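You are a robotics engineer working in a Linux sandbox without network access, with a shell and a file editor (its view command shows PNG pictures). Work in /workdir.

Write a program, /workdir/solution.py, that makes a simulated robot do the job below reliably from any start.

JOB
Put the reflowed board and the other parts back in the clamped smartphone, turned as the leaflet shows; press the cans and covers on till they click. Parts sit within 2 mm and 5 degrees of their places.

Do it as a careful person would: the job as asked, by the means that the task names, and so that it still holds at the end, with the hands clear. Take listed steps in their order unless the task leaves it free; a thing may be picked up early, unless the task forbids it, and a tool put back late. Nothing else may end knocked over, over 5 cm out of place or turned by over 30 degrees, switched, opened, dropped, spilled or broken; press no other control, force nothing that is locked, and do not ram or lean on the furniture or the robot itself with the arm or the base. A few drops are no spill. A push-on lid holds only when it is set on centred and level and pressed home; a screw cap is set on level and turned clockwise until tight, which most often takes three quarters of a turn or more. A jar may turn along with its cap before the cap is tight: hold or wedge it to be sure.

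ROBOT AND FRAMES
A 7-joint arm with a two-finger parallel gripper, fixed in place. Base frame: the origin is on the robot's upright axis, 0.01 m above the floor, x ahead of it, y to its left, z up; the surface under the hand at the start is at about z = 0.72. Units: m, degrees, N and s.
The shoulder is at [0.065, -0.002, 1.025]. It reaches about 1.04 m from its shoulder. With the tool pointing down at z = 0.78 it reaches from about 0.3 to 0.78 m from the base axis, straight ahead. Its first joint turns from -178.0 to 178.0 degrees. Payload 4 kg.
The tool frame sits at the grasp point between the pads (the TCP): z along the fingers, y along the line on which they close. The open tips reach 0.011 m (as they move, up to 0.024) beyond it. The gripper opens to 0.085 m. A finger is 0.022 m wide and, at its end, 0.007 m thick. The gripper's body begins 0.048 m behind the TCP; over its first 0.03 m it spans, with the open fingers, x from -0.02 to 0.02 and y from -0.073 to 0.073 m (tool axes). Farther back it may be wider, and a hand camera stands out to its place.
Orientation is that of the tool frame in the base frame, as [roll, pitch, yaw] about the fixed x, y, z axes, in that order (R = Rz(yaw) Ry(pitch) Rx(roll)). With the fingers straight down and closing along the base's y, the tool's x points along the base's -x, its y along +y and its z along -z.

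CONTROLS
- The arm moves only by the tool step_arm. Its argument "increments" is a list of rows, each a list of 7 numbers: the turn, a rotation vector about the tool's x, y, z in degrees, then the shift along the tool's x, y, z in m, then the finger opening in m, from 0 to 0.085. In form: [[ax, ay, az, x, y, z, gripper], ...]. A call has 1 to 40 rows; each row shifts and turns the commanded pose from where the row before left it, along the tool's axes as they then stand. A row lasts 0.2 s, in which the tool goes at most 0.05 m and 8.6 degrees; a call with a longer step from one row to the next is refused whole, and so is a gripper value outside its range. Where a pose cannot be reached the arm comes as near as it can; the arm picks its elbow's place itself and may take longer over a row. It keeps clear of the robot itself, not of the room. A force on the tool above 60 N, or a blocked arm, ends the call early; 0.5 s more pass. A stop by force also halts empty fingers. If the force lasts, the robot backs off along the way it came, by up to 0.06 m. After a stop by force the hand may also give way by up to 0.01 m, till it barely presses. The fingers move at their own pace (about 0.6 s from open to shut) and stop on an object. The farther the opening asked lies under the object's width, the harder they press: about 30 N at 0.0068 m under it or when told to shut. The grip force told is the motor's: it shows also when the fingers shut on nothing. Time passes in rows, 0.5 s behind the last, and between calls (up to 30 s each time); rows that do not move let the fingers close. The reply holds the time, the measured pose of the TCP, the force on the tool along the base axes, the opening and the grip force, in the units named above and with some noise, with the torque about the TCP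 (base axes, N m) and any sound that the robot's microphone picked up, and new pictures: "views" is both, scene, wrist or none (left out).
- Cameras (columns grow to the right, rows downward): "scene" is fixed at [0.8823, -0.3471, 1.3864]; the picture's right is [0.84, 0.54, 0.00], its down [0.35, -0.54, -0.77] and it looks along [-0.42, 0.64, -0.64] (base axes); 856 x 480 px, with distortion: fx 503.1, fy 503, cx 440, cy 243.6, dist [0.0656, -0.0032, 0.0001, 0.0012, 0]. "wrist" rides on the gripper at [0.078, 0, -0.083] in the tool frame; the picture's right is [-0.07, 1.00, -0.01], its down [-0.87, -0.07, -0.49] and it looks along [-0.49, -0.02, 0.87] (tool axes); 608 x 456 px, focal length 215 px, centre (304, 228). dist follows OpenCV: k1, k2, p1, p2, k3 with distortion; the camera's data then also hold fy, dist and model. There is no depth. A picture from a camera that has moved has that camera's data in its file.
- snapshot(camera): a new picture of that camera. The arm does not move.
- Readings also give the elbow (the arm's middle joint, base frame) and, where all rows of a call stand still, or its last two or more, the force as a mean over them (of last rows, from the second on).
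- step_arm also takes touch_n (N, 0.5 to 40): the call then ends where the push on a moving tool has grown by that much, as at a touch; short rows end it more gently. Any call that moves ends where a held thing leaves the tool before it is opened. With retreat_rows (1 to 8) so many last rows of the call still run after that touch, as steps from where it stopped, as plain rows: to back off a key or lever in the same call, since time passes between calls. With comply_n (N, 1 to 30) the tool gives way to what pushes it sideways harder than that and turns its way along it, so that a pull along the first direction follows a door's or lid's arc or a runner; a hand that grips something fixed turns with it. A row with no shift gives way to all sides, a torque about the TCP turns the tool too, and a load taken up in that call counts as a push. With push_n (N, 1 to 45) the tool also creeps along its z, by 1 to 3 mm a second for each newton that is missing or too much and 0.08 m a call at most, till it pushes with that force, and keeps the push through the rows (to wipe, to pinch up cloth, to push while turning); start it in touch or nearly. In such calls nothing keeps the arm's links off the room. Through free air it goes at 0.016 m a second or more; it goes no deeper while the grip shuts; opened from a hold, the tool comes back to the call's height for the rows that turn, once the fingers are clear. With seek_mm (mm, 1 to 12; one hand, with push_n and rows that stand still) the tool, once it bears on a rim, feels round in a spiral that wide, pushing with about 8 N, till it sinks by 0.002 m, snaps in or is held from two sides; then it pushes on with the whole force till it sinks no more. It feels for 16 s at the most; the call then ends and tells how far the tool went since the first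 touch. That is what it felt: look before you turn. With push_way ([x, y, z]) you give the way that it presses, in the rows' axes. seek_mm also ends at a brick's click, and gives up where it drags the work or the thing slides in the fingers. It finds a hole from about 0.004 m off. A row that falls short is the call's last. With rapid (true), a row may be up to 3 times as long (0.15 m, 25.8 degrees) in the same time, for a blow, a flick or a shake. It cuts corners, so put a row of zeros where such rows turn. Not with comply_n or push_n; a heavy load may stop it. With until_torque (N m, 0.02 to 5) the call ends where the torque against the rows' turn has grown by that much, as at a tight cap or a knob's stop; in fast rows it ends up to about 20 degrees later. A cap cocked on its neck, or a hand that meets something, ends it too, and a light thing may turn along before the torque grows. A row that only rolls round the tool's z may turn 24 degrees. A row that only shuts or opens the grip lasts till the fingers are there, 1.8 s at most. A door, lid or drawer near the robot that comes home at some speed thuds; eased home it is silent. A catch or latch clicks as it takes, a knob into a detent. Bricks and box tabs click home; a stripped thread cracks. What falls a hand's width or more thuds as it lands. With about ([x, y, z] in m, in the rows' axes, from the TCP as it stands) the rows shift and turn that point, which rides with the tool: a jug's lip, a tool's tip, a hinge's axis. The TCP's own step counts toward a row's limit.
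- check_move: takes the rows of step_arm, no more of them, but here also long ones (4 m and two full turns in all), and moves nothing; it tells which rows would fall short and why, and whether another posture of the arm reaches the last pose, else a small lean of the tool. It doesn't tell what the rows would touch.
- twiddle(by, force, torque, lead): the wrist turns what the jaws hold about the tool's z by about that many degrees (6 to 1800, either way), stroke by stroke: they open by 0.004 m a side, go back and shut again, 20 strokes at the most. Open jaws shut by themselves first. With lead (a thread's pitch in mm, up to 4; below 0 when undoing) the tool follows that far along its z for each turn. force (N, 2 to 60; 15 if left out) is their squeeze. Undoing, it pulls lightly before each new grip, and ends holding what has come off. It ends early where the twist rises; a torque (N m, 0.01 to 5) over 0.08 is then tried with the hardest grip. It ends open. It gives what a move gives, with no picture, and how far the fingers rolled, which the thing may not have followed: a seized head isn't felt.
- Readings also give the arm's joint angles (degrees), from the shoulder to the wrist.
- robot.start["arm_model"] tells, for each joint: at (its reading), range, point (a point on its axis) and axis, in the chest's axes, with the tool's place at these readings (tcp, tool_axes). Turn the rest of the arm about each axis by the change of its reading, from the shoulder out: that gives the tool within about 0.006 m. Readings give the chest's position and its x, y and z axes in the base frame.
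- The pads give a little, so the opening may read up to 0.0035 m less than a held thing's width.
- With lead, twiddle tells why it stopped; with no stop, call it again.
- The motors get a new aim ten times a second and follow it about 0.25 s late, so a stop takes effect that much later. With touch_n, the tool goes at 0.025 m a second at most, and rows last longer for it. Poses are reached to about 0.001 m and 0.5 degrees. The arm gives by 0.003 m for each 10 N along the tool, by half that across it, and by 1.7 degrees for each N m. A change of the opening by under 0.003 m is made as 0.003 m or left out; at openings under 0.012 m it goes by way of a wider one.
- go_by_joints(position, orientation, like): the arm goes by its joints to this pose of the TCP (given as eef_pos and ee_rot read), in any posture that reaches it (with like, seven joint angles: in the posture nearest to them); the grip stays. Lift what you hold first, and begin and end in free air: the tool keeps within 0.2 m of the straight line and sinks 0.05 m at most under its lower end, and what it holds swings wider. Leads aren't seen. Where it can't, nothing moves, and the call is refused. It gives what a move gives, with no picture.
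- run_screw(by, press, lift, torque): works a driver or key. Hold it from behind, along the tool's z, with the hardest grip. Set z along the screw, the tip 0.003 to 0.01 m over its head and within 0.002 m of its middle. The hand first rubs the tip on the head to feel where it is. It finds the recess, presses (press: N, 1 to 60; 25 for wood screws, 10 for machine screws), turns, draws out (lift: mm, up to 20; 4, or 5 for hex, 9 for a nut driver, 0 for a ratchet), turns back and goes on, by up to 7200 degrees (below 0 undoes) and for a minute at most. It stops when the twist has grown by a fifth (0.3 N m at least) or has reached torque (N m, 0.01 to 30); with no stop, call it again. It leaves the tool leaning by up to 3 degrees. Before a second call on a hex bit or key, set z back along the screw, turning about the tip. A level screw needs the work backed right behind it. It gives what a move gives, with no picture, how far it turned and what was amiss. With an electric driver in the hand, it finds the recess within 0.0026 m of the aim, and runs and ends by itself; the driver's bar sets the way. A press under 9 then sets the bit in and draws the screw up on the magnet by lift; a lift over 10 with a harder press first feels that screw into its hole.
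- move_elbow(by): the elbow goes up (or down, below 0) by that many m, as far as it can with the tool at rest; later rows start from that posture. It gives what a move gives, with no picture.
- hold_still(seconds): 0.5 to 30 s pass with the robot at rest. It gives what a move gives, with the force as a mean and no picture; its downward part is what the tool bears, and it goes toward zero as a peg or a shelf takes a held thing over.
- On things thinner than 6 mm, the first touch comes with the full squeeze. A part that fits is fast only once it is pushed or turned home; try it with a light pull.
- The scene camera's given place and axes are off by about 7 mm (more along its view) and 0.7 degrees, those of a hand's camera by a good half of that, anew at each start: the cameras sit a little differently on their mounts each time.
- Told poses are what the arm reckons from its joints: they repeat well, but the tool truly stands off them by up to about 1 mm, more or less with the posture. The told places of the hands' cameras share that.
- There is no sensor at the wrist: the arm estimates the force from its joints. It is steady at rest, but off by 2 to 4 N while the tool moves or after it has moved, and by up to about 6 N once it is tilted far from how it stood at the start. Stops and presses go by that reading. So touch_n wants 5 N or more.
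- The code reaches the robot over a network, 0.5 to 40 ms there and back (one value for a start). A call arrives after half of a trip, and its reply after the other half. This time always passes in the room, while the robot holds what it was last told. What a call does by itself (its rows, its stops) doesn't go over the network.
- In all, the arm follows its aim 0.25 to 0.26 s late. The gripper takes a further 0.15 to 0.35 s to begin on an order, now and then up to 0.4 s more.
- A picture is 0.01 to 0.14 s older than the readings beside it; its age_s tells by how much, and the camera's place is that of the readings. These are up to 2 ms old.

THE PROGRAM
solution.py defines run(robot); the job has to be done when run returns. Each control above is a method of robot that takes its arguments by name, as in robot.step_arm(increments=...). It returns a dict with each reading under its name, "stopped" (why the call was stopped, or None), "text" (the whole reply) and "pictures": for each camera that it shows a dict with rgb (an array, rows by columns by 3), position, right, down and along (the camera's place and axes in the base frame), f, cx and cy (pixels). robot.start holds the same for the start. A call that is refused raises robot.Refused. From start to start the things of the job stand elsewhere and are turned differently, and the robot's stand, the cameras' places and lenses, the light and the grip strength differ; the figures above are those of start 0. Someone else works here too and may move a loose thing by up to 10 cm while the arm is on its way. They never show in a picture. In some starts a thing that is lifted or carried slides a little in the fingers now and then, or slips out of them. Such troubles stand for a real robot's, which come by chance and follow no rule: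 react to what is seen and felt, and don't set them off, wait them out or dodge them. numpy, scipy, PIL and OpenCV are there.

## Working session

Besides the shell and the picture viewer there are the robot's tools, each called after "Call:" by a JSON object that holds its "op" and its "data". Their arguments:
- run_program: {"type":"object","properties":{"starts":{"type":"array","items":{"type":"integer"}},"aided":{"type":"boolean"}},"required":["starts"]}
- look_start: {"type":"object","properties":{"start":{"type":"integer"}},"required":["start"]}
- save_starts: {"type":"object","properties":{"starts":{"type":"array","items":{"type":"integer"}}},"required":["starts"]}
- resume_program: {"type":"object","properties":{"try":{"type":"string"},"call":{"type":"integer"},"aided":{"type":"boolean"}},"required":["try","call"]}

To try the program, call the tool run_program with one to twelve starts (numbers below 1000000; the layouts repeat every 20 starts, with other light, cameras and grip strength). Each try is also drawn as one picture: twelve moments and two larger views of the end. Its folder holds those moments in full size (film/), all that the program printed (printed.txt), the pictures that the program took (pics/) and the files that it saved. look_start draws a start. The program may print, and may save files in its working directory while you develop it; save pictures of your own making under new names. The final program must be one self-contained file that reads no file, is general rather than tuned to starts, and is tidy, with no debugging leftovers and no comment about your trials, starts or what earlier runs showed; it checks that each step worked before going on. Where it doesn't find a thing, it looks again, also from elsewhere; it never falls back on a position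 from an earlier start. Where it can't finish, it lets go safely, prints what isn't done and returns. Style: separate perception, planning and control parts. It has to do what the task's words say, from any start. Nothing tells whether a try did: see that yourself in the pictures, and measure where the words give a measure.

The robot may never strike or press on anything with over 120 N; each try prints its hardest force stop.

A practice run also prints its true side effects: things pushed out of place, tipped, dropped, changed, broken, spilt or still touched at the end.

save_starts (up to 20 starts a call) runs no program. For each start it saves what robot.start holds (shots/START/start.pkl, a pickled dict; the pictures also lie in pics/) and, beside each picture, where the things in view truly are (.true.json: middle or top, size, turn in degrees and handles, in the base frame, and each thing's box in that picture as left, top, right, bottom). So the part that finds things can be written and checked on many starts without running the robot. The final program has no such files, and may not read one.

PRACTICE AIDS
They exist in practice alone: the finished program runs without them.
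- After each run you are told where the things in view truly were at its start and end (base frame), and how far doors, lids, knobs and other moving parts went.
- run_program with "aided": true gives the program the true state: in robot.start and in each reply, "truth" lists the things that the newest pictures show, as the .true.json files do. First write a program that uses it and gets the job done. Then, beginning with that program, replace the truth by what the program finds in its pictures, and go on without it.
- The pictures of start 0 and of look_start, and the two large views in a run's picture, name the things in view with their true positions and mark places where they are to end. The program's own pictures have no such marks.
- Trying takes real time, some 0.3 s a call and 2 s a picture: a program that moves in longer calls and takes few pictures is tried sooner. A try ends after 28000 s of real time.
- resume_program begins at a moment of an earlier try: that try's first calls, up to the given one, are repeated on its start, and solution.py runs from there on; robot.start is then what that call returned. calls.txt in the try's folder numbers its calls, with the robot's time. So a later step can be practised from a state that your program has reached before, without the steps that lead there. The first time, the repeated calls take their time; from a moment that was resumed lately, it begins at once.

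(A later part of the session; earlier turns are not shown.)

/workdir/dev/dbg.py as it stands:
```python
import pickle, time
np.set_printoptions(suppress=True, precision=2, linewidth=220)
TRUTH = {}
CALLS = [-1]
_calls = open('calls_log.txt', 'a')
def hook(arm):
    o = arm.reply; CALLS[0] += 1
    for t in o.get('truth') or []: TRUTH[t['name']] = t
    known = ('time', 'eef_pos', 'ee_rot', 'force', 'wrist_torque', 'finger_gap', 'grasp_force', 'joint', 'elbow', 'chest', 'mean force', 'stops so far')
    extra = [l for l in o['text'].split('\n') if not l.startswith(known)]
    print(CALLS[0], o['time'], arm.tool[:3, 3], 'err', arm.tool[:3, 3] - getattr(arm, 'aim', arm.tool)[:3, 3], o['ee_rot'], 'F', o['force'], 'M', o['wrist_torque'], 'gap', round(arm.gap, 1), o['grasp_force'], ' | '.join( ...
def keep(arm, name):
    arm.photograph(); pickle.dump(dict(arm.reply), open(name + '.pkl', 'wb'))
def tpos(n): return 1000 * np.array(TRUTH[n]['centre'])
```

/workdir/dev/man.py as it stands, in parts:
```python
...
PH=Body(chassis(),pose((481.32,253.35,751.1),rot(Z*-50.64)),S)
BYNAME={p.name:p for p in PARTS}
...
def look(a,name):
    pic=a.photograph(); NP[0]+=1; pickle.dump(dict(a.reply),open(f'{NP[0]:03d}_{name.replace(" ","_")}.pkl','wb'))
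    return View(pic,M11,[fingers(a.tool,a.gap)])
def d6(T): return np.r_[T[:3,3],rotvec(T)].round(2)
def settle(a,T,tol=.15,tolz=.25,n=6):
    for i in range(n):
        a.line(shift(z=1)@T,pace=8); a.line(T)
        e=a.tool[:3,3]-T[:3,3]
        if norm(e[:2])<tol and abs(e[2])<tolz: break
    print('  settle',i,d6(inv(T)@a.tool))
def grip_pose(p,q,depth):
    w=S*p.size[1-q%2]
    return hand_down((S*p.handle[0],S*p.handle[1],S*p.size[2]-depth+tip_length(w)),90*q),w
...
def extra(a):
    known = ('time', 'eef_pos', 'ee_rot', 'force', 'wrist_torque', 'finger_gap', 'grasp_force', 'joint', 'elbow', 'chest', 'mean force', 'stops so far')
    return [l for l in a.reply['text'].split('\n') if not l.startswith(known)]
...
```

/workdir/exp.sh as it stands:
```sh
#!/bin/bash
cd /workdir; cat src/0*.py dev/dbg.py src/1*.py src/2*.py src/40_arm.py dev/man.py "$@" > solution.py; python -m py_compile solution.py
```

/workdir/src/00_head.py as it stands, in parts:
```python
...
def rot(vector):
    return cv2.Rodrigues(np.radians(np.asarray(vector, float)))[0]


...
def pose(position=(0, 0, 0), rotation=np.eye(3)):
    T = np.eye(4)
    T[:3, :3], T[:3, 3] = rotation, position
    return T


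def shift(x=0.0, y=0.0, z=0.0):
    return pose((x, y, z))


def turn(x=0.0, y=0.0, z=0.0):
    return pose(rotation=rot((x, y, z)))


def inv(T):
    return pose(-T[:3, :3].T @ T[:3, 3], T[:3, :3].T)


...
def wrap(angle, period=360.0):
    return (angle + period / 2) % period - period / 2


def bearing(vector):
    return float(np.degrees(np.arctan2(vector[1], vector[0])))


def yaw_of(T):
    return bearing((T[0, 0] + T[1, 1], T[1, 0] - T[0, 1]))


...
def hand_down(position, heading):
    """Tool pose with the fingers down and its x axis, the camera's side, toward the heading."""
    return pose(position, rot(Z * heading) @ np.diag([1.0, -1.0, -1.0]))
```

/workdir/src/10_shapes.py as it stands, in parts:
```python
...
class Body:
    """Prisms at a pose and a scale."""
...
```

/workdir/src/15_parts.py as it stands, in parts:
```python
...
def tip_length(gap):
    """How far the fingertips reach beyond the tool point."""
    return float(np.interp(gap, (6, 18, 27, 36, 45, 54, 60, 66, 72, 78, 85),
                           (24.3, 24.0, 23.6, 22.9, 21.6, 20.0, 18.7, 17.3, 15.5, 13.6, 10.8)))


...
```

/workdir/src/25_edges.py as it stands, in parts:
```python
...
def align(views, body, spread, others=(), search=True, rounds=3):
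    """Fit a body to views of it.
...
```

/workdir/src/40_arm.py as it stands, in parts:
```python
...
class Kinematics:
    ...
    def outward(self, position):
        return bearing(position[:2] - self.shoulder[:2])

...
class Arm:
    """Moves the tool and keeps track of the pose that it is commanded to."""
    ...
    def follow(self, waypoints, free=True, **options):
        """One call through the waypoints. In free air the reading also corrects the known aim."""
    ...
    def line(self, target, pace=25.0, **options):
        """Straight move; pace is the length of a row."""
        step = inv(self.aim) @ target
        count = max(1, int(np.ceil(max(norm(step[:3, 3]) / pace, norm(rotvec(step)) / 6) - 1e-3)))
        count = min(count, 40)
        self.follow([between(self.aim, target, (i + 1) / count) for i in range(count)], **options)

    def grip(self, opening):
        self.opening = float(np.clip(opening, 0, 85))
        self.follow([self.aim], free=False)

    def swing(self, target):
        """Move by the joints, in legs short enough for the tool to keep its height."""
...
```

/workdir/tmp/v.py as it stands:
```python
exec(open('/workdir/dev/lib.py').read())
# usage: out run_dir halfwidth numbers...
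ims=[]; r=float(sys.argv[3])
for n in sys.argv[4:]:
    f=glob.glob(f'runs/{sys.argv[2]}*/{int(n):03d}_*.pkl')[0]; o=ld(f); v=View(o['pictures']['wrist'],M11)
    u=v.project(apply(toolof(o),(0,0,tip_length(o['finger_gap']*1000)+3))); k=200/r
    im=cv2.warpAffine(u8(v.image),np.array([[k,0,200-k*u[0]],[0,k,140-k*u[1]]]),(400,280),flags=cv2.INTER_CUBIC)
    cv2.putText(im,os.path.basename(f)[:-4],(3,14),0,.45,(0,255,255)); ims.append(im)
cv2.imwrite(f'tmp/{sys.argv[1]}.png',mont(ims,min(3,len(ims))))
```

View /workdir/tmp/v9a.png

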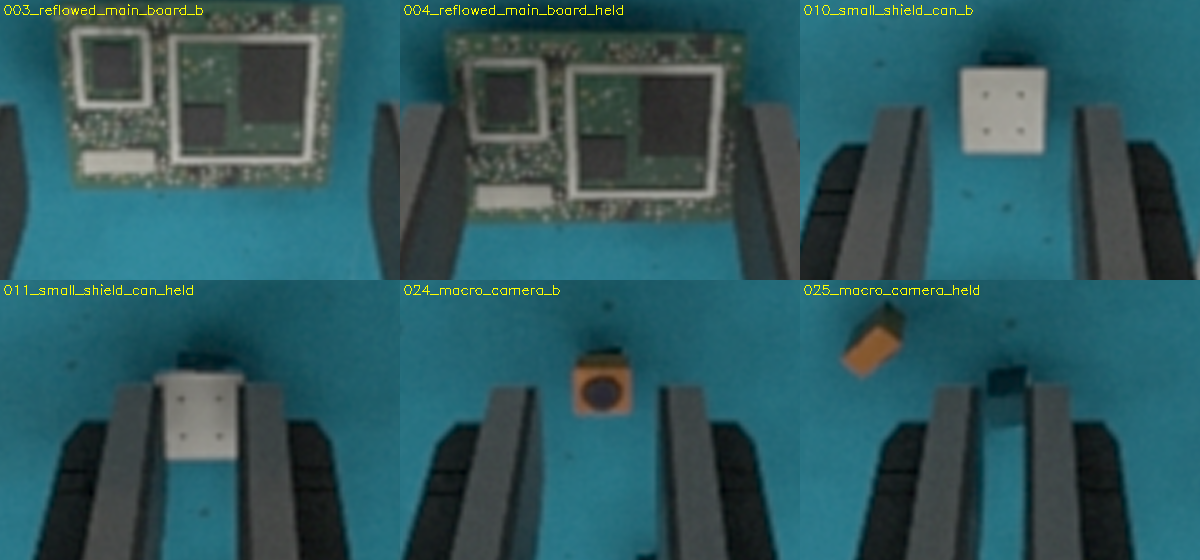

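```bash
cd /workdir
cat > dev/exp3.py <<'E'
def locate(a,p,q,T=None):
    if T is None:
        t=TRUTH[p.name]; T=pose((*(1000*np.array(t['centre'][:2])),1000*t['foot_top_z'][0]),rot(Z*t['yaw']))
    G,w=grip_pose(p,q,1); K=a.kinematics
    T=min((T@turn(z=360*k/p.symmetry) for k in range(p.symmetry)),key=lambda T:abs(wrap(bearing((T@G)[:3,0])-K.outward(T[:3,3]))))
    a.swing(shift(z=50)@T@G@shift(x=-55)); a.opening=w+8; a.line(shift(z=20)@T@G@shift(x=-55)); v1=look(a,p.name+' a')
    f=align([v1],Body(p.prisms,T,S),[1,1,.3,0,0,3])
    a.line(shift(z=12)@f.body.pose@G); v2=look(a,p.name+' b')
    f=align([v1,v2],f.body,[.5,.5,.7,.3,.3,1]); T=f.body.pose; print(p.name,'at',d6(T),f.support,f.count)
    T=pose((*T[:2,3],733.05 if p.kind=='can' else 732.25 if p.kind=='cover' else 734.35),rot(Z*yaw_of(T)))
    return align([v2],Body(p.prisms,T,S),[.5,.5,0,0,0,1]).body.pose
def start(robot):
    a=Arm(robot); K=a.kinematics
    P=(tpos('port board')+tpos('card tray'))/2; az=K.outward(P)
    a.swing(hand_down([*P[:2],920],az+100)); a.swing(hand_down([*P[:2],900],az)); look(a,'over')
    return a
E
cat dev/exp3.py >> dev/man.py
cat > dev/exp3.py <<'E'
def run(robot):
    a=start(robot)
    for name,q in (('reflowed main board',1),('small shield can',1),('macro camera',0)):
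        p=BYNAME[name]; T=locate(a,p,q); lost=False
        for depth,unders in ((3.5,(0,.4,.8,1.2,2,3,7)),(2,(1,2)),(1.5,(1,1.5)),(1.1,(.8,1.2)),(.7,(.8,))):
            G,w=grip_pose(p,q,depth)
            for under in unders:
                a.grip(w+4); settle(a,T@G,.25,.15,8); T0=a.tool
                a.grip(w-under); g1=a.gap,a.squeeze; a.follow([a.aim]*3,free=False)
                print(depth,under,'w',round(w,2),'gap-w',round(g1[0]-w,2),g1[1],round(a.gap-w,2),a.squeeze,a.force,d6(inv(T0)@a.tool))
                H=inv(a.tool)@T
                a.line(shift(z=3)@a.aim); v=look(a,'held'); f=align([v],Body(p.prisms,a.tool@H,S),[.5,.5,.5,.5,1,1])
                print('     lifted',round(a.gap-w,2),a.squeeze,d6(inv(a.tool@H)@f.body.pose),round(f.support,2),*extra(a))
                a.line(shift(z=-3)@a.aim,free=False); a.grip(w+4); a.line(shift(z=5)@a.aim); v=look(a,'left')
                f=align([v],Body(p.prisms,T,S),[1,1,0,0,0,3]); print('     left',d6(inv(T)@f.body.pose),round(f.support,2)); T=f.body.pose
                if f.support<.5: lost=True; break
            if lost: break
        a.line(shift(z=45)@a.aim)
E
./exp.sh dev/exp3.py
```

```text
(no output)
```

Call:
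{"op": "run_program", "data": {"starts": [11], "aided": true}}

```text
start 11: the program ran to its end; ended at 345 s after 421 calls; force stops 0; side effects: none; picture: runs/010_start11/film.png
truly, at the start (base frame, m): reflowed main board middle [0.411, 0.389, 0.736], turned -78.0 degrees; main camera middle [0.352, 0.358, 0.738], turned -100.0 degrees; wide camera middle [0.34, 0.41, 0.737], turned -42.0 degrees; macro camera middle [0.267, 0.453, 0.737], turned 95.0 degrees; earpiece middle [0.256, 0.501, 0.736], turned -69.0 degrees; coin motor middle [0.324, 0.463, 0.736], turned 122.0 degrees; audio jack middle [0.28, 0.398, 0.737], turned 9.0 degrees; loudspeaker middle [0.289, 0.345, 0.737], turned -62.0 degrees; port board middle [0.224, 0.336, 0.737], turned 100.0 degrees; phone battery middle [0.665, 0.164, 0.737], turned 105.0 degrees; card tray middle [0.507, 0.054, 0.735], turned -58.0 degrees; large shield can middle [0.392, 0.452, 0.734], turned 106.0 degrees; small shield can middle [0.377, 0.516, 0.734], turned 17.0 degrees; board cover middle [0.579, 0.103, 0.734], turned 124.0 degrees; lower cover middle [0.201, 0.424, 0.734], turned -74.0 degrees; back cover middle [0.539, -0.063, 0.73], turned -40.0 degrees
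truly, at the end (base frame, m): reflowed main board middle [0.41, 0.385, 0.736], turned -77.0 degrees; main camera middle [0.352, 0.358, 0.738], turned -100.0 degrees; wide camera middle [0.34, 0.41, 0.737], turned -42.0 degrees; macro camera middle [0.265, 0.463, 0.729], turned -86.0 degrees; selfie camera middle [0.312, 0.515, 0.737], turned -79.0 degrees; earpiece middle [0.256, 0.501, 0.736], turned -69.0 degrees; coin motor middle [0.324, 0.463, 0.736], turned 122.0 degrees; audio jack middle [0.28, 0.398, 0.737], turned 9.0 degrees; loudspeaker middle [0.289, 0.345, 0.737], turned -62.0 degrees; port board middle [0.224, 0.336, 0.737], turned 100.0 degrees; phone battery middle [0.665, 0.164, 0.737], turned 105.0 degrees; card tray middle [0.507, 0.054, 0.735], turned -58.0 degrees; large shield can middle [0.392, 0.452, 0.734], turned 106.0 degrees; small shield can middle [0.371, 0.513, 0.733], turned -157.0 degrees; board cover middle [0.579, 0.103, 0.734], turned 124.0 degrees; lower cover middle [0.201, 0.424, 0.734], turned -74.0 degrees
.   0.   0.   0.3 ] 0.82
  settle 7 [ 0.03 -0.53  0.26 -0.   -0.    0.19]
1.5 1 w 44.44 gap-w -0.94 0.1 -0.94 0.2 [-0.2  0.2  1. ] [ 0.   0.   0.   0.   0.1 -0. ]
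     lifted -0.94 0.0 [ 0.19  0.32 -2.44 -0.48 -0.39 -0.28] 0.83
     left [-0.18 -0.18  0.    0.    0.    0.07] 0.81
  settle 7 [ 0.07 -0.17 -0.44 -0.    0.   -0.24]
1.5 1.5 w 44.44 gap-w -1.24 0.1 -1.24 0.1 [-1.  -0.6  1.1] [ 0.22 -0.05 -1.8   0.1   0.2  -0.1 ]
     lifted -1.24 0.1 [ 1.2   0.24 -2.5  -0.58 -0.37  0.33] 0.81
     left [ 0.77 -0.05  0.    0.    0.    0.51] 0.87
  settle 7 [-0.17 -0.08  0.56  0.1   0.1  -0.33]
1.1 0.8 w 44.44 gap-w -1.24 0.3 -1.24 0.8 [-1.1 -0.4  1.3] [ 0.29  0.07 -1.    0.    0.    0.  ]
     lifted -1.24 0.0 [ 0.19  0.16 -1.82 -0.37 -0.02 -0.18] 0.86
     left [ 0.03 -0.06  0.    0.    0.   -0.04] 0.89
  settle 7 [ 0.34  0.19 -0.44 -0.2  -0.    0.03]
1.1 1.2 w 44.44 gap-w -1.24 0.7 -1.24 0.8 [-0.9  0.3  1.9] [ 0.04 -0.19 -0.3   0.    0.    0.  ]
     lifted -1.24 0.0 [ 0.14  0.4  -1.82 -0.63 -0.1   0.01] 0.83
     left [-0.16 -0.27  0.    0.    0.    0.03] 0.88
  settle 7 [-0.44 -0.5  -0.64 -0.1  -0.2   0.06]
0.7 0.8 w 44.44 gap-w -1.24 0.4 -1.24 0.3 [-0.9 -0.3  1.4] [ 0.01  0.41  0.7  -0.1   0.   -0.  ]
     lifted -1.24 0.1 [ 0.12  0.3  -2.4  -0.71 -0.51 -0.33] 0.84
     left [-0.05 -0.06  0.    0.    0.   -0.21] 0.87
small shield can at [377.42 515.6  733.37   0.03  -0.01  17.21] 1.0 194
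  settle 7 [ 0.04 -0.44 -0.63 -0.    0.1   0.08]
3.5 0 w 13.44 gap-w -0.24 0.1 -0.24 0.1 [0.  0.6 0.7] [0. 0. 0. 0. 0. 0.]
     lifted -0.24 0.1 [-0.02  1.33 -1.07 -0.02 -0.07 -0.04] 0.97
     left [-0.25 -0.62  0.    0.    0.    0.28] 0.15
macro camera at [267.11 452.85 734.84  -0.02   0.    95.1 ] 0.8604651162790697 172
  settle 0 [ 0.15 -0.05 -0.08  0.3   0.1  -0.03]
3.5 0 w 8.99 gap-w -0.09 0.6 -0.09 0.4 [0.4 0.7 0.5] [-0.1  -0.01 -0.   -0.   -0.1   0.  ]
     lifted -0.09 0.3 [ 0.39 -0.16 -0.35 -0.01  0.21 -0.09] 0.62
     left [ 0.21  0.34  0.    0.    0.   -0.84] 0.81
  settle 1 [ 0.08 -0.1   0.02  0.    0.    0.03]
3.5 0.4 w 8.99 gap-w -0.09 2.5 -0.09 2.2 [-1.   1.4  1.2] [ 0.   0.  -0.1  0.   0.   0. ]
     lifted -0.09 2.0 [ 0.02 -0.17 -0.06  0.02  0.07  0.12] 0.7
     left [ 0.02  0.06  0.    0.    0.   -0.74] 0.8
  settle 7 [-0.03 -0.15 -0.58 -0.   -0.    0.28]
3.5 0.8 w 8.99 gap-w 0.21 3.5 0.21 3.7 [-0.6  1.4  1.6] [0.39 0.12 1.   0.   0.   0.  ]
     lifted 0.21 3.7 [ 0.07 -0.36 -0.09  0.    0.18 -0.07] 0.67
     left [-0.34 -1.27  0.    0.    0.    0.09] 0.14
```

```bash
cd /workdir && grep -v settle runs/010_start11/printed.txt
```

```text
reflowed main board at [411.34 388.38 734.59  -0.45   0.12 -78.47] 0.9208025343189018 947
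3.5 0 w 44.44 gap-w -0.14 0.7 -0.14 0.5 [-0.7  0.3  0.2] [0.29 0.06 1.   0.   0.   0.  ]
     lifted -0.14 0.7 [ 0.05  0.04  0.11 -0.44  0.2   0.18] 0.83
     left [0.01 0.19 0.   0.   0.   0.07] 0.84
3.5 0.4 w 44.44 gap-w -0.14 0.3 -0.14 0.2 [-0.2  0.4  1.7] [0. 0. 0. 0. 0. 0.]
     lifted -0.14 0.1 [-0.   -0.07 -0.04 -0.29  0.11  0.06] 0.83
     left [-0.06 -0.1   0.    0.    0.    0.05] 0.82
3.5 0.8 w 44.44 gap-w -0.14 2.5 -0.14 2.5 [0.1 0.1 0. ] [-0.16  0.28  1.    0.    0.    0.  ]
     lifted -0.14 2.6 [ 0.16 -0.1  -0.03 -0.24  0.17 -0.09] 0.82
     left [ 0.13  0.08  0.    0.    0.   -0.13] 0.83
3.5 1.2 w 44.44 gap-w -0.14 3.0 -0.14 3.3 [-0.7  0.2  1.1] [0.1  0.02 0.8  0.   0.   0.  ]
     lifted -0.14 1.9 [ 0.07  0.13  0.08 -0.47  0.06  0.02] 0.83
     left [-0.06 -0.69  0.    0.    0.    0.13] 0.8
3.5 2 w 44.44 gap-w -0.14 17.5 -0.14 18.0 [-0.2  0.2  1.4] [-0.02  0.09  1.1   0.    0.    0.  ]
     lifted -0.14 17.9 [-0.16 -0.01  0.53 -0.15  0.84  0.1 ] 0.81
     left [ 0.12 -0.07  0.    0.    0.    0.09] 0.83
3.5 3 w 44.44 gap-w -0.14 18.2 -0.14 17.7 [-0.5  0.2  1.2] [ 0.87  1.2  -0.3   0.    0.    0.  ]
     lifted -0.14 18.0 [ 0.55  0.18  0.54 -0.39  1.2  -0.02] 0.83
     left [ 0.55 -0.64  0.    0.    0.   -0.01] 0.81
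3.5 7 w 44.44 gap-w -0.14 25.0 -0.14 25.4 [-1.9 -0.2  0.1] [-0.04  0.2   0.    0.5   0.1   0.  ]
     lifted -0.14 24.6 [ 0.03 -0.09  0.24 -0.15  0.5  -0.08] 0.82
     left [-0.12 -0.3   0.    0.    0.   -0.18] 0.75
2 1 w 44.44 gap-w -0.14 1.8 -0.94 0.7 [-1.1 -0.7  1.4] [-0.25 -0.77  0.1  -0.4   0.    0.1 ]
     lifted -0.94 0.0 [ 0.54  0.66 -1.97 -0.33 -0.19 -0.07] 0.83
     left [ 0.54 -0.05  0.    0.    0.    0.42] 0.81
2 2 w 44.44 gap-w -0.94 0.1 -0.94 0.2 [-0.2  1.   0.2] [-0.21 -0.45  0.2   0.1   0.1   0.  ]
     lifted -0.94 0.0 [ 1.39  0.25 -2.47 -0.1   0.47  0.25] 0.79
     left [1.67 0.2  0.   0.   0.   0.3 ] 0.82
1.5 1 w 44.44 gap-w -0.94 0.1 -0.94 0.2 [-0.2  0.2  1. ] [ 0.   0.   0.   0.   0.1 -0. ]
     lifted -0.94 0.0 [ 0.19  0.32 -2.44 -0.48 -0.39 -0.28] 0.83
     left [-0.18 -0.18  0.    0.    0.    0.07] 0.81
1.5 1.5 w 44.44 gap-w -1.24 0.1 -1.24 0.1 [-1.  -0.6  1.1] [ 0.22 -0.05 -1.8   0.1   0.2  -0.1 ]
     lifted -1.24 0.1 [ 1.2   0.24 -2.5  -0.58 -0.37  0.33] 0.81
     left [ 0.77 -0.05  0.    0.    0.    0.51] 0.87
1.1 0.8 w 44.44 gap-w -1.24 0.3 -1.24 0.8 [-1.1 -0.4  1.3] [ 0.29  0.07 -1.    0.    0.    0.  ]
     lifted -1.24 0.0 [ 0.19  0.16 -1.82 -0.37 -0.02 -0.18] 0.86
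     left [ 0.03 -0.06  0.    0.    0.   -0.04] 0.89
1.1 1.2 w 44.44 gap-w -1.24 0.7 -1.24 0.8 [-0.9  0.3  1.9] [ 0.04 -0.19 -0.3   0.    0.    0.  ]
     lifted -1.24 0.0 [ 0.14  0.4  -1.82 -0.63 -0.1   0.01] 0.83
     left [-0.16 -0.27  0.    0.    0.    0.03] 0.88
0.7 0.8 w 44.44 gap-w -1.24 0.4 -1.24 0.3 [-0.9 -0.3  1.4] [ 0.01  0.41  0.7  -0.1   0.   -0.  ]
     lifted -1.24 0.1 [ 0.12  0.3  -2.4  -0.71 -0.51 -0.33] 0.84
     left [-0.05 -0.06  0.    0.    0.   -0.21] 0.87
small shield can at [377.42 515.6  733.37   0.03  -0.01  17.21] 1.0 194
3.5 0 w 13.44 gap-w -0.24 0.1 -0.24 0.1 [0.  0.6 0.7] [0. 0. 0. 0. 0. 0.]
     lifted -0.24 0.1 [-0.02  1.33 -1.07 -0.02 -0.07 -0.04] 0.97
     left [-0.25 -0.62  0.    0.    0.    0.28] 0.15
macro camera at [267.11 452.85 734.84  -0.02   0.    95.1 ] 0.8604651162790697 172
3.5 0 w 8.99 gap-w -0.09 0.6 -0.09 0.4 [0.4 0.7 0.5] [-0.1  -0.01 -0.   -0.   -0.1   0.  ]
     lifted -0.09 0.3 [ 0.39 -0.16 -0.35 -0.01  0.21 -0.09] 0.62
     left [ 0.21  0.34  0.    0.    0.   -0.84] 0.81
3.5 0.4 w 8.99 gap-w -0.09 2.5 -0.09 2.2 [-1.   1.4  1.2] [ 0.   0.  -0.1  0.   0.   0. ]
     lifted -0.09 2.0 [ 0.02 -0.17 -0.06  0.02  0.07  0.12] 0.7
     left [ 0.02  0.06  0.    0.    0.   -0.74] 0.8
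3.5 0.8 w 8.99 gap-w 0.21 3.5 0.21 3.7 [-0.6  1.4  1.6] [0.39 0.12 1.   0.   0.   0.  ]
     lifted 0.21 3.7 [ 0.07 -0.36 -0.09  0.    0.18 -0.07] 0.67
     left [-0.34 -1.27  0.    0.    0.    0.09] 0.14
```

```bash
cd /workdir && sed -n 9,50p runs/010_start11/calls_log.txt | sed 's/M \[[^]]*\]//' | cut -c1-150; echo ...; sed -n 128,178p runs/010_start11/calls_log.txt | sed 's/M \[[^]]*\]//' | cut -c1-150; head -30 runs/010_start11/calls.txt
```

```text
8 15.4 [411.8 388.  769.4] err [ 0.17 -0.31 -0.1 ] [179.9, 0.1, 11.7] F [-0.3, 0.1, 0.8]  gap 52.1 0.1 
9 16.7 [411.8 388.1 769.5] err [ 0.17 -0.21  0.  ] [179.9, 0.1, 11.2] F [-0.6, -0.5, 1.2]  gap 48.1 0.1 
10 17.6 [410.7 388.3 755.8] err [-0.58 -0.14 -0.1 ] [179.9, 0.1, 11.3] F [-0.3, 0.4, 1.7]  gap 48.1 0.2 
11 18.4 [411.  388.8 754.9] err [-0.23  0.38  0.03] [179.9, 0.1, 11.2] F [0.4, -0.2, 1.4]  gap 48.1 0.1 
12 19.1 [411.3 388.3 756.3] err [-0.   -0.12  0.42] [-179.7, -0.1, 11.7] F [-0.6, -0.1, 0.3]  gap 48.1 0.1 
13 19.8 [411.5 388.4 755.5] err [ 0.2  -0.    0.65] [-179.8, 0.0, 11.7] F [-1.1, 0.3, 1.1]  gap 48.1 0.1 
14 20.5 [411.5 388.4 755.5] err [ 0.27  0.02 -0.34] [-179.8, 0.0, 11.7] F [-1.0, 0.3, 1.1]  gap 48.1 0.1 
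15 21.2 [411.5 388.3 754.5] err [ 0.27 -0.08 -0.34] [-179.8, 0.0, 11.7] F [-0.4, 0.1, 1.2]  gap 48.1 0.0 
16 21.9 [411.4 388.4 755.5] err [ 0.17  0.02 -0.34] [-179.8, 0.0, 11.7] F [-0.4, -0.2, 0.7]  gap 48.1 0.0 
17 22.7 [411.3 388.3 754.3] err [ 0.07 -0.08 -0.54] [-179.8, 0.0, 11.7] F [-0.1, -0.3, 1.0]  gap 48.1 0.1 
18 23.4 [411.2 388.4 755.6] err [-0.03  0.02 -0.24] [-179.8, 0.0, 11.7] F [-0.4, 0.0, -0.1]  gap 48.1 0.0 
19 24.1 [411.2 388.4 755.5] err [-0.03  0.02  0.66] [-179.8, 0.0, 11.7] F [-0.4, 0.1, -0.1]  gap 48.1 0.0 
20 24.8 [411.1 388.4 755.5] err [-0.13  0.02 -0.34] [-179.8, 0.0, 11.7] F [-0.5, 0.1, -0.1]  gap 48.1 0.0 
21 25.5 [411.2 388.4 755.5] err [-0.03  0.02  0.66] [-179.8, 0.0, 11.7] F [-0.4, 0.0, -0.1]  gap 48.1 0.1 
22 26.2 [411.2 388.4 755.5] err [-0.03  0.02 -0.34] [-179.8, 0.0, 11.7] F [-0.5, 0.1, -0.1]  gap 48.1 0.2 
23 27.0 [411.2 388.4 755.5] err [-0.03  0.02  0.66] [-179.8, 0.0, 11.7] F [-0.5, 0.0, 0.0]  gap 48.1 0.0 
24 27.7 [411.2 388.4 755.5] err [-0.03  0.02 -0.34] [-179.8, 0.0, 11.7] F [-0.5, 0.1, 0.0]  gap 48.1 0.1 
25 28.4 [411.1 388.4 755.5] err [-0.13  0.02  0.66] [-179.8, 0.0, 11.7] F [-0.5, 0.0, 0.0]  gap 48.1 0.2 
26 29.6 [411.3 388.4 754.5] err [ 0.07  0.02 -0.34] [-179.8, 0.0, 11.7] F [-0.7, 0.3, 0.2]  gap 44.3 0.7 
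27 30.7 [411.4 388.4 754.5] err [ 0.17  0.02 -0.34] [-179.8, 0.0, 11.7] F [-0.7, 0.3, 0.2]  gap 44.3 0.5 
28 31.4 [411.3 388.2 757.7] err [ 0.07 -0.18 -0.14] [-179.8, 0.0, 11.7] F [0.2, 0.0, -0.5]  gap 44.3 0.1 
29 32.2 [411.3 388.1 757.5] err [ 0.06 -0.26 -0.32] [-179.8, 0.0, 11.7] F [0.2, 0.1, -0.5]  gap 44.3 0.7 
30 32.9 [411.5 388.3 754.8] err [ 0.26 -0.06 -0.02] [-179.8, 0.0, 11.7] F [-0.5, -0.3, 0.1]  gap 44.3 0.6 
31 34.1 [411.5 388.3 754.8] err [ 0.26 -0.06 -0.02] [-179.8, 0.0, 11.7] F [-0.4, -0.3, 0.3]  gap 48.3 0.1 
32 34.8 [411.3 388.1 759.6] err [ 0.06 -0.26 -0.22] [-179.8, 0.0, 11.7] F [-0.7, -0.9, 0.4]  gap 48.3 0.0 
33 35.5 [411.4 388.1 759.5] err [ 0.15 -0.23 -0.3 ] [-179.8, 0.0, 11.7] F [-0.7, -0.9, 0.4]  gap 48.3 0.1 
34 36.3 [411.3 388.  759.5] err [ 0.05 -0.33 -0.3 ] [-179.8, 0.0, 11.7] F [-0.7, -0.9, 0.4]  gap 48.3 0.1 
35 37.0 [411.5 388.4 756. ] err [0.06 0.03 0.1 ] [-179.8, 0.0, 11.7] F [-0.5, -0.6, 2.3]  gap 48.3 0.0 
36 37.7 [411.4 388.5 755. ] err [-0.05  0.13  0.09] [-179.8, 0.0, 11.7] F [-0.2, 0.4, 1.7]  gap 48.3 0.0 
37 38.8 [411.4 388.5 755. ] err [-0.05  0.13  0.09] [-179.8, 0.0, 11.7] F [-0.2, 0.4, 1.7]  gap 44.3 0.3 
38 39.9 [411.4 388.5 755. ] err [-0.05  0.13  0.09] [-179.8, 0.0, 11.7] F [-0.2, 0.4, 1.7]  gap 44.3 0.2 
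39 40.6 [411.5 388.6 758.1] err [0.05 0.23 0.19] [-179.8, 0.0, 11.7] F [0.2, -0.1, 0.4]  gap 44.3 0.3 
40 41.4 [411.5 388.5 757.9] err [ 0.04  0.1  -0.03] [-179.8, 0.0, 11.7] F [0.2, -0.1, 0.4]  gap 44.3 0.1 
41 42.1 [411.5 388.5 754.8] err [ 0.04  0.1  -0.13] [-179.8, 0.0, 11.7] F [-0.3, 0.0, 0.4]  gap 44.3 0.1 
42 43.2 [411.5 388.5 754.8] err [ 0.04  0.1  -0.13] [-179.8, 0.0, 11.7] F [-0.3, 0.1, 0.4]  gap 48.3 0.0 
43 44.0 [411.3 388.1 759.9] err [-0.16 -0.3  -0.03] [-179.8, 0.0, 11.7] F [0.3, -0.4, 0.0]  gap 48.3 0.0 
44 44.7 [411.4 388.2 759.9] err [-0.04 -0.16 -0.03] [-179.8, 0.0, 11.7] F [0.2, -0.3, 0.0]  gap 48.3 0.1 
45 45.5 [411.4 388.2 759.8] err [-0.04 -0.16 -0.13] [-179.8, 0.0, 11.7] F [0.3, -0.4, -0.1]  gap 48.3 0.1 
46 46.2 [411.5 388.5 755.1] err [ 0.18  0.06 -0.73] [-179.9, 0.0, 11.7] F [-0.5, -0.4, 1.0]  gap 48.3 0.2 
47 46.9 [411.5 388.5 755.3] err [0.16 0.05 0.46] [-179.8, 0.0, 11.7] F [-0.5, -0.4, 1.0]  gap 48.3 0.1 
48 47.6 [411.6 388.5 755.4] err [ 0.26  0.05 -0.44] [-179.8, 0.0, 11.7] F [-0.5, -0.5, 1.0]  gap 48.3 0.1 
49 48.3 [411.5 388.5 755.3] err [0.16 0.05 0.46] [-179.8, 0.0, 11.7] F [-0.5, -0.4, 1.0]  gap 48.3 0.1 
...
127 107.7 [411.2 388.2 755.9] err [ 0.48  0.08 -0.01] [-179.8, 0.0, 11.7] F [-0.9, 0.5, 0.0]  gap 48.3 0.1 
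128 108.4 [411.3 388.4 755. ] err [0.58 0.28 0.09] [-179.8, 0.0, 11.7] F [-0.8, -0.5, 0.1]  gap 48.3 0.1 
129 109.2 [411.3 388.3 756.1] err [0.58 0.18 0.19] [-179.8, 0.0, 11.7] F [-1.1, -0.6, 0.4]  gap 48.3 0.0 
130 109.9 [411.1 388.4 754.7] err [ 0.38  0.28 -0.21] [-179.8, 0.0, 11.7] F [-1.0, 0.5, 0.9]  gap 48.3 0.0 
131 110.6 [411.  388.3 756.1] err [0.28 0.18 0.19] [-179.8, 0.0, 11.7] F [0.0, 0.0, 1.1]  gap 48.3 0.0 
132 111.3 [411.3 388.4 755. ] err [0.58 0.28 0.09] [-179.8, 0.0, 11.7] F [0.2, 0.4, 0.9]  gap 48.3 0.1 
133 112.0 [411.  388.4 756. ] err [0.28 0.28 0.09] [-179.8, 0.0, 11.7] F [0.6, 0.3, -0.3]  gap 48.3 0.0 
134 112.7 [410.1 388.4 754.8] err [-0.62  0.28 -0.11] [-179.8, 0.0, 11.7] F [-0.2, 0.0, 0.2]  gap 48.3 0.1 
135 113.5 [411.3 388.5 755.8] err [ 0.58  0.38 -0.11] [-179.8, 0.0, 11.7] F [0.1, -0.8, -0.6]  gap 48.3 0.1 
136 114.2 [410.  388.6 755. ] err [-0.72  0.48  0.09] [-179.8, 0.0, 11.7] F [0.9, 1.1, -0.2]  gap 48.3 0.1 
137 115.1 [411.1 387.5 755.3] err [ 0.38 -0.62  0.39] [-179.8, 0.0, 11.7] F [-0.6, 0.5, 1.3]  gap 44.3 18.2 
138 116.2 [411.1 387.6 755.3] err [ 0.38 -0.52  0.39] [-179.8, 0.0, 11.7] F [-0.5, 0.2, 1.2]  gap 44.3 17.7 
139 116.9 [410.8 387.6 758.6] err [ 0.08 -0.52  0.69] [-179.8, -0.1, 11.7] F [-0.2, -0.4, 0.0]  gap 44.3 17.9 
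140 117.6 [410.6 387.5 758.3] err [-0.13 -0.56  0.31] [-179.8, 0.0, 11.7] F [-0.3, -0.3, 0.0]  gap 44.3 18.0 
141 118.4 [410.5 387.4 754.9] err [-0.23 -0.66 -0.09] [-179.8, 0.0, 11.7] F [-0.1, -0.4, 0.0]  gap 44.3 18.0 
142 119.5 [410.5 387.4 754.9] err [-0.23 -0.66 -0.09] [-179.8, 0.0, 11.7] F [-0.1, -0.4, 0.0]  gap 48.3 0.1 
143 120.2 [410.6 388.  760.1] err [-0.13 -0.06  0.11] [-179.8, 0.0, 11.7] F [-1.1, -0.3, -0.3]  gap 48.9 0.0 
144 121.0 [410.7 388.2 760.2] err [-0.01  0.15  0.19] [-179.8, 0.0, 11.7] F [-1.0, -0.2, -0.3]  gap 48.9 0.1 
145 121.7 [410.7 388.1 760. ] err [-0.01  0.05 -0.01] [-179.8, 0.0, 11.7] F [-1.1, -0.3, -0.3]  gap 48.9 0.0 
146 122.4 [409.6 387.2 755.5] err [-0.62 -0.24 -0.41] [-179.9, 0.0, 11.7] F [1.4, 0.8, 0.8]  gap 48.3 0.1 
147 123.2 [410.7 387.3 754.6] err [ 0.46 -0.13 -0.25] [-179.8, 0.0, 11.7] F [0.7, 0.4, 0.0]  gap 48.3 0.1 
148 123.9 [410.6 387.2 755.8] err [ 0.42 -0.29 -0.02] [-179.8, 0.0, 11.7] F [0.0, 0.5, -0.5]  gap 48.9 0.1 
149 124.6 [410.6 387.9 754.6] err [ 0.36  0.44 -0.22] [179.8, 0.0, 11.7] F [-1.1, 0.7, 0.5]  gap 48.3 0.0 
150 125.3 [410.5 387.6 756.4] err [0.32 0.11 0.51] [179.7, 0.0, 11.7] F [-0.3, -0.3, 0.1]  gap 48.3 0.1 
151 126.0 [410.5 387.5 755.4] err [ 0.28 -0.    0.54] [179.7, 0.1, 11.7] F [0.3, 0.1, 1.0]  gap 48.3 0.0 
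152 126.7 [410.5 387.5 755.4] err [ 0.34  0.02 -0.42] [179.7, 0.1, 11.7] F [0.2, 0.1, 0.9]  gap 48.3 0.1 
153 127.4 [410.5 387.5 755.4] err [0.34 0.02 0.58] [179.7, 0.1, 11.7] F [0.3, 0.1, 1.0]  gap 48.3 0.0 
154 128.2 [410.6 387.5 755.5] err [ 0.44  0.02 -0.32] [179.7, 0.1, 11.7] F [0.1, 1.0, 0.6]  gap 48.3 0.0 
155 128.9 [410.3 387.6 754.5] err [ 0.14  0.12 -0.32] [179.7, 0.1, 11.7] F [-0.4, 1.4, 0.7]  gap 48.3 0.0 
156 129.6 [410.1 387.4 755.7] err [-0.06 -0.08 -0.12] [179.7, 0.1, 11.7] F [-1.4, 1.2, 0.7]  gap 48.9 0.0 
157 130.3 [410.2 387.4 754.7] err [ 0.04 -0.08 -0.12] [179.7, 0.1, 11.7] F [-2.0, 0.3, 0.4]  gap 48.3 0.0 
158 131.0 [409.9 387.2 755.7] err [-0.26 -0.28 -0.12] [179.7, 0.1, 11.7] F [-1.7, 0.9, 0.4]  gap 48.9 0.1 
159 131.7 [410.3 387.3 754.6] err [ 0.14 -0.18 -0.22] [179.7, 0.1, 11.7] F [-1.3, 0.7, 0.4]  gap 48.3 0.0 
160 132.4 [409.9 387.4 755.7] err [-0.26 -0.08 -0.12] [179.7, 0.1, 11.7] F [-2.3, 0.9, 0.2]  gap 48.9 0.0 
161 133.2 [410.  387.6 754.7] err [-0.16  0.12 -0.12] [179.7, 0.1, 11.7] F [-1.2, 0.9, 0.7]  gap 48.3 0.1 
162 134.3 [410.  387.4 754.8] err [-0.16 -0.08 -0.02] [-179.8, 0.0, 11.7] F [-1.9, -0.3, 0.2]  gap 44.3 25.0 
163 135.4 [410.  387.4 754.7] err [-0.16 -0.08 -0.12] [-179.8, 0.0, 11.7] F [-1.9, -0.2, 0.1]  gap 44.3 25.4 
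164 136.1 [410.  387.2 758. ] err [-0.16 -0.28  0.18] [-179.8, -0.1, 11.7] F [-1.4, 0.5, 0.8]  gap 44.3 24.7 
165 136.8 [410.  387.1 757.8] err [-0.14 -0.35 -0.05] [-179.8, 0.0, 11.7] F [-1.3, 0.5, 0.8]  gap 44.3 24.6 
166 137.6 [409.9 386.8 754.5] err [-0.24 -0.65 -0.35] [-179.8, 0.0, 11.7] F [-0.6, -0.1, 1.5]  gap 44.3 24.8 
167 138.7 [410.1 387.2 754.7] err [-0.04 -0.25 -0.15] [-179.8, 0.0, 11.7] F [-0.5, 0.5, 1.4]  gap 48.3 0.1 
168 139.4 [410.  387.  759.8] err [-0.14 -0.45 -0.05] [-179.8, -0.1, 11.7] F [-0.9, 0.4, 0.4]  gap 48.3 0.0 
169 140.1 [410.1 387.1 759.8] err [-0.02 -0.29 -0.04] [-179.8, 0.0, 11.7] F [-1.1, 0.3, 0.4]  gap 48.3 0.1 
170 140.9 [410.1 387.1 759.7] err [-0.02 -0.29 -0.14] [-179.8, 0.0, 11.7] F [-1.2, 0.3, 0.5]  gap 48.3 0.1 
171 141.6 [410.  387.1 757.7] err [ 0.11 -0.45  0.36] [-179.9, 0.0, 11.7] F [-1.5, -0.2, 0.2]  gap 48.3 0.0 
172 142.3 [409.9 387.  756.4] err [-0.   -0.49  0.01] [-179.8, 0.0, 11.7] F [-1.3, -0.3, 0.1]  gap 48.3 0.1 
173 143.0 [410.  387.1 757.6] err [ 0.1  -0.39  0.21] [-179.8, 0.0, 11.7] F [-1.4, -0.7, 0.0]  gap 48.3 0.2 
174 143.8 [409.8 387.2 756.4] err [-0.1  -0.29  0.01] [-179.8, 0.0, 11.7] F [-1.3, 0.2, 0.3]  gap 48.3 0.1 
175 144.5 [409.9 387.3 757.8] err [-0.   -0.19  0.41] [-179.8, 0.0, 11.7] F [-1.0, -0.5, 0.5]  gap 48.3 0.0 
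176 145.2 [410.  387.  756.7] err [ 0.1  -0.49  0.31] [-179.8, 0.0, 11.7] F [-0.8, -0.7, 1.1]  gap 48.3 0.1 
177 145.9 [410.  387.  756.8] err [ 0.1  -0.49 -0.59] [-179.8, 0.0, 11.7] F [-0.9, -0.6, 1.0]  gap 48.3 0.2 
1 2.1 s go_by_joints
2 7.9 s go_by_joints
3 8.6 s step_arm
4 11.3 s go_by_joints
5 12.8 s step_arm
6 13.5 s step_arm
7 14.7 s step_arm
8 15.4 s step_arm
9 16.7 s step_arm
10 17.6 s step_arm
11 18.4 s step_arm
12 19.1 s step_arm
13 19.8 s step_arm
14 20.5 s step_arm
15 21.2 s step_arm
16 21.9 s step_arm
17 22.7 s step_arm
18 23.4 s step_arm
19 24.1 s step_arm
20 24.8 s step_arm
21 25.5 s step_arm
22 26.2 s step_arm
23 27.0 s step_arm
24 27.7 s step_arm
25 28.4 s step_arm
26 29.6 s step_arm
27 30.7 s step_arm
28 31.4 s step_arm
29 32.2 s step_arm
30 32.9 s step_arm
```

```bash
cd /workdir && sed -n 179,330p runs/010_start11/calls_log.txt | sed 's/M \[[^]]*\]//' | cut -c1-150 | awk '{g=$(NF-1); if (g<47 || last<47) print; last=g}' | head -50; python tmp/v.py v10a 010 50 3 4 16 18 20 26
```

```text
178 146.6 [410.  387.  756.8] err [ 0.1  -0.49  0.41] [-179.8, 0.0, 11.7] F [-0.8, -0.7, 1.0]  gap 48.3 0.0 
187 153.5 [409.8 387.4 756. ] err [-0.1  -0.09 -0.39] [179.9, 0.0, 11.6] F [-1.0, -0.3, 0.2]  gap 44.3 1.8 
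188 154.6 [409.6 387.7 756.7] err [-0.3   0.21  0.31] [179.8, 0.0, 11.6] F [-1.1, -0.7, 1.4]  gap 43.5 0.7 
189 155.3 [409.5 387.5 759.1] err [-0.4   0.01 -0.29] [179.9, 0.0, 11.6] F [-1.3, -0.8, 0.1]  gap 43.5 0.1 
190 156.0 [409.6 387.6 759.2] err [-0.25  0.11 -0.15] [179.9, 0.0, 11.6] F [-1.3, -0.8, 0.1]  gap 43.5 0.0 
191 156.8 [409.7 387.7 755.8] err [-0.15  0.21 -0.55] [179.9, 0.0, 11.6] F [0.0, -0.1, 0.3]  gap 43.5 0.0 
192 157.9 [409.7 387.7 755.8] err [-0.15  0.21 -0.55] [179.9, 0.0, 11.6] F [0.0, 0.1, 0.2]  gap 48.3 0.1 
203 167.2 [409.5 387.4 756.1] err [0.  0.  0.1] [180.0, -0.1, 12.1] F [-0.2, 1.0, 0.2]  gap 43.5 0.2 
204 167.9 [409.4 387.2 759.6] err [-0.09 -0.2   0.6 ] [-179.9, -0.1, 12.1] F [-0.5, 0.2, -0.2]  gap 43.5 0.0 
205 168.6 [409.7 387.6 759. ] err [ 0.25  0.3  -0.3 ] [180.0, -0.1, 12.1] F [-0.6, -0.1, 0.0]  gap 43.5 0.0 
206 169.4 [409.3 387.2 755.6] err [-0.15 -0.1  -0.7 ] [180.0, -0.1, 12.1] F [-0.3, 0.3, 0.9]  gap 43.5 0.1 
207 170.5 [409.3 387.2 755.6] err [-0.15 -0.1  -0.7 ] [180.0, -0.1, 12.1] F [-0.3, 0.3, 0.7]  gap 48.3 0.1 
227 185.3 [410.5 385.9 756.6] err [ 0.04  0.49 -0.3 ] [180.0, 0.0, 12.1] F [-0.2, 0.1, 1.0]  gap 43.5 0.1 
228 186.4 [410.4 385.9 756.6] err [-0.06  0.49 -0.3 ] [180.0, -0.1, 12.1] F [-0.2, 0.2, 1.0]  gap 43.5 0.2 
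229 187.1 [410.4 386.1 760. ] err [-0.06  0.69  0.1 ] [180.0, -0.1, 12.1] F [-0.4, 0.0, 0.5]  gap 43.5 0.0 
230 187.8 [410.3 386.  759.6] err [-0.15  0.45 -0.32] [180.0, 0.0, 12.1] F [-0.4, 0.0, 0.6]  gap 43.5 0.0 
231 188.6 [410.5 385.9 757. ] err [0.05 0.35 0.08] [180.0, 0.0, 12.1] F [-1.0, 0.8, 0.6]  gap 43.5 0.0 
232 189.7 [410.5 385.9 756.9] err [ 0.05  0.35 -0.02] [180.0, 0.0, 12.1] F [-1.1, 0.9, 0.6]  gap 48.3 0.1 
253 206.0 [410.5 385.8 759.1] err [-0.1  0.1  0. ] [-179.9, -0.2, 12.7] F [-1.0, -0.6, 1.1]  gap 43.2 0.1 
254 206.7 [410.7 386.4 762.8] err [0.11 0.71 0.7 ] [-179.8, -0.3, 12.7] F [-1.0, 0.1, 0.4]  gap 43.2 0.1 
255 207.4 [410.6 386.3 762.4] err [-0.05  0.25 -0.05] [-179.9, -0.2, 12.7] F [-1.1, 0.1, 0.4]  gap 43.2 0.1 
256 208.2 [410.4 386.  758.7] err [-0.26 -0.06 -0.75] [-179.9, -0.2, 12.7] F [-0.7, 0.0, 0.7]  gap 43.2 0.1 
257 209.7 [410.4 385.9 759. ] err [-0.26 -0.16 -0.45] [-179.9, -0.2, 12.7] F [-0.7, -0.1, 0.6]  gap 48.3 0.0 
277 224.3 [410.5 384.8 757.7] err [0.11 0.03 0.46] [-179.9, -0.1, 13.2] F [-1.2, -0.5, 1.2]  gap 43.2 0.3 
278 225.4 [410.5 384.8 757.7] err [0.11 0.03 0.46] [-179.9, -0.1, 13.2] F [-1.1, -0.4, 1.3]  gap 43.2 0.8 
279 226.1 [410.4 384.9 760. ] err [ 0.01  0.13 -0.24] [-179.9, -0.1, 13.2] F [-0.8, 0.1, -0.4]  gap 43.2 0.0 
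280 226.9 [410.5 385.  760. ] err [ 0.11  0.22 -0.21] [-179.9, -0.1, 13.2] F [-0.8, 0.1, -0.4]  gap 43.2 0.0 
281 227.6 [410.1 384.8 757.8] err [-0.29  0.02  0.59] [-179.9, -0.1, 13.2] F [-0.5, 0.5, 0.0]  gap 43.2 0.0 
282 228.7 [410.  384.7 757.3] err [-0.39 -0.08  0.09] [-179.9, -0.1, 13.2] F [-0.9, -0.1, 0.0]  gap 48.3 0.1 
302 243.3 [410.7 384.8 758. ] err [0.34 0.07 0.77] [179.8, 0.0, 12.8] F [-0.9, 0.4, 1.6]  gap 43.2 0.7 
303 244.4 [410.7 384.8 758. ] err [0.34 0.07 0.77] [179.8, 0.0, 12.8] F [-0.9, 0.3, 1.9]  gap 43.2 0.8 
304 245.1 [410.4 384.5 760.2] err [ 0.04 -0.23 -0.03] [179.8, 0.0, 12.7] F [-1.0, 0.2, -0.5]  gap 43.2 0.0 
305 245.9 [410.5 384.7 760.1] err [ 0.13  0.   -0.13] [179.8, 0.0, 12.7] F [-1.1, 0.2, -0.5]  gap 43.2 0.0 
306 246.6 [410.4 385.  757.8] err [0.03 0.3  0.57] [179.8, -0.1, 12.7] F [-0.8, -0.1, 1.1]  gap 43.2 0.1 
307 247.7 [410.8 384.9 757.2] err [ 0.43  0.2  -0.03] [179.8, 0.3, 12.8] F [-1.0, 0.3, 1.2]  gap 48.3 0.1 
327 262.5 [409.6 384.8 757.6] err [-0.43  0.01 -0.1 ] [179.8, 0.2, 12.8] F [-0.9, -0.4, 1.2]  gap 43.2 0.4 
328 263.6 [409.6 384.8 757.6] err [-0.43  0.01 -0.1 ] [179.8, 0.2, 12.8] F [-0.9, -0.3, 1.4]  gap 43.2 0.3 
329 264.4 [409.7 385.1 760.8] err [-0.33  0.31  0.1 ] [179.9, 0.2, 12.8] F [0.3, 0.8, 0.8]  gap 43.2 0.0 
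```

View /workdir/tmp/v10a.png

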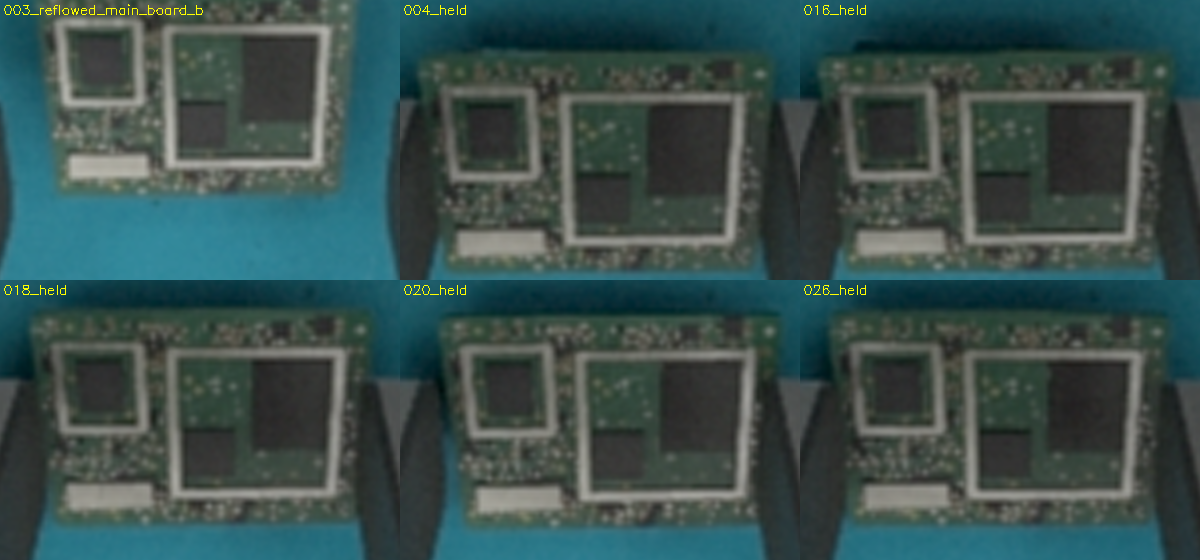

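```bash
cd /workdir
cat > dev/exp4.py <<'E'
def probe(a,F,T,gap,over=2.5,up=2.5):
    a.line(shift(z=up)@T); a.line(shift(z=-over)@T,pace=2,free=False)
    L=inv(F)@a.tool@shift(z=tip_length(gap)); r=(L[:3,3].round(2),(a.force@F[:3,:3]).round(1),round(a.gap,1))
    a.line(shift(z=up)@T,free=False); return r
def run(robot):
    a=start(robot); F=PH.pose
    a.swing(F@hand_down((0,-10,60),90)); a.grip(80)
    for sgn in (1,-1):
        for d in (-1,-.5,0,.3,.6,1,1.3,1.6,2,2.5,3,4,6):
            r=probe(a,F,F@hand_down((sgn*(40-33*S+d),-10,tip_length(80)),90),80,4.5); print('inner',sgn,round(abs(r[0][0])-(40-33*S),2),*r)
    a.line(F@hand_down((0,-10,40),90)); a.grip(10)
    for d in (5,5.5,6,6.3,6.6,7,7.3,7.6,8,9):
        r=probe(a,F,F@hand_down((28.25*S-5-d,-20,tip_length(10)),90),10,4); print('outer',round(28.25*S-5-r[0][0],2),*r)
    for d in (9,10,10.5,10.8,11.1,11.4,12):
        r=probe(a,F,F@hand_down((10,-46.05*S+d,tip_length(10)),90),10,4); print('wide',round(r[0][1]+46.05*S,2),*r)
    for g in (4,15,25,35,44):
        a.line(F@hand_down((0,-15,30),90)); a.grip(g); print('floor',g,*probe(a,F,F@hand_down((0,-15,tip_length(g)),90),g,4))
    a.line(F@hand_down((0,-10,60),90))
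    for name,pts in (('reflowed main board',[(0,0,3.3,2),(0,0,3.3,5),(6.5,1,2.2,2)]),('large shield can',[(0,0,1.8,2),(0,0,1.8,5)]),('main camera',[(0,0,6,2),(0,0,6,5)]),('loudspeaker',[(0,0,4.3,2)]),('lower cover',[(0,0,3,2)])):
        p=BYNAME[name]; T=locate(a,p,1); a.grip(3)
        for x,y,z,over in pts: print(name,z*S,*probe(a,T,T@hand_down((x*S,y*S,z*S+tip_length(3)),90),3,over))
        a.line(shift(z=45)@a.aim)
E
./exp.sh dev/exp4.py
```

```text
(no output)
```

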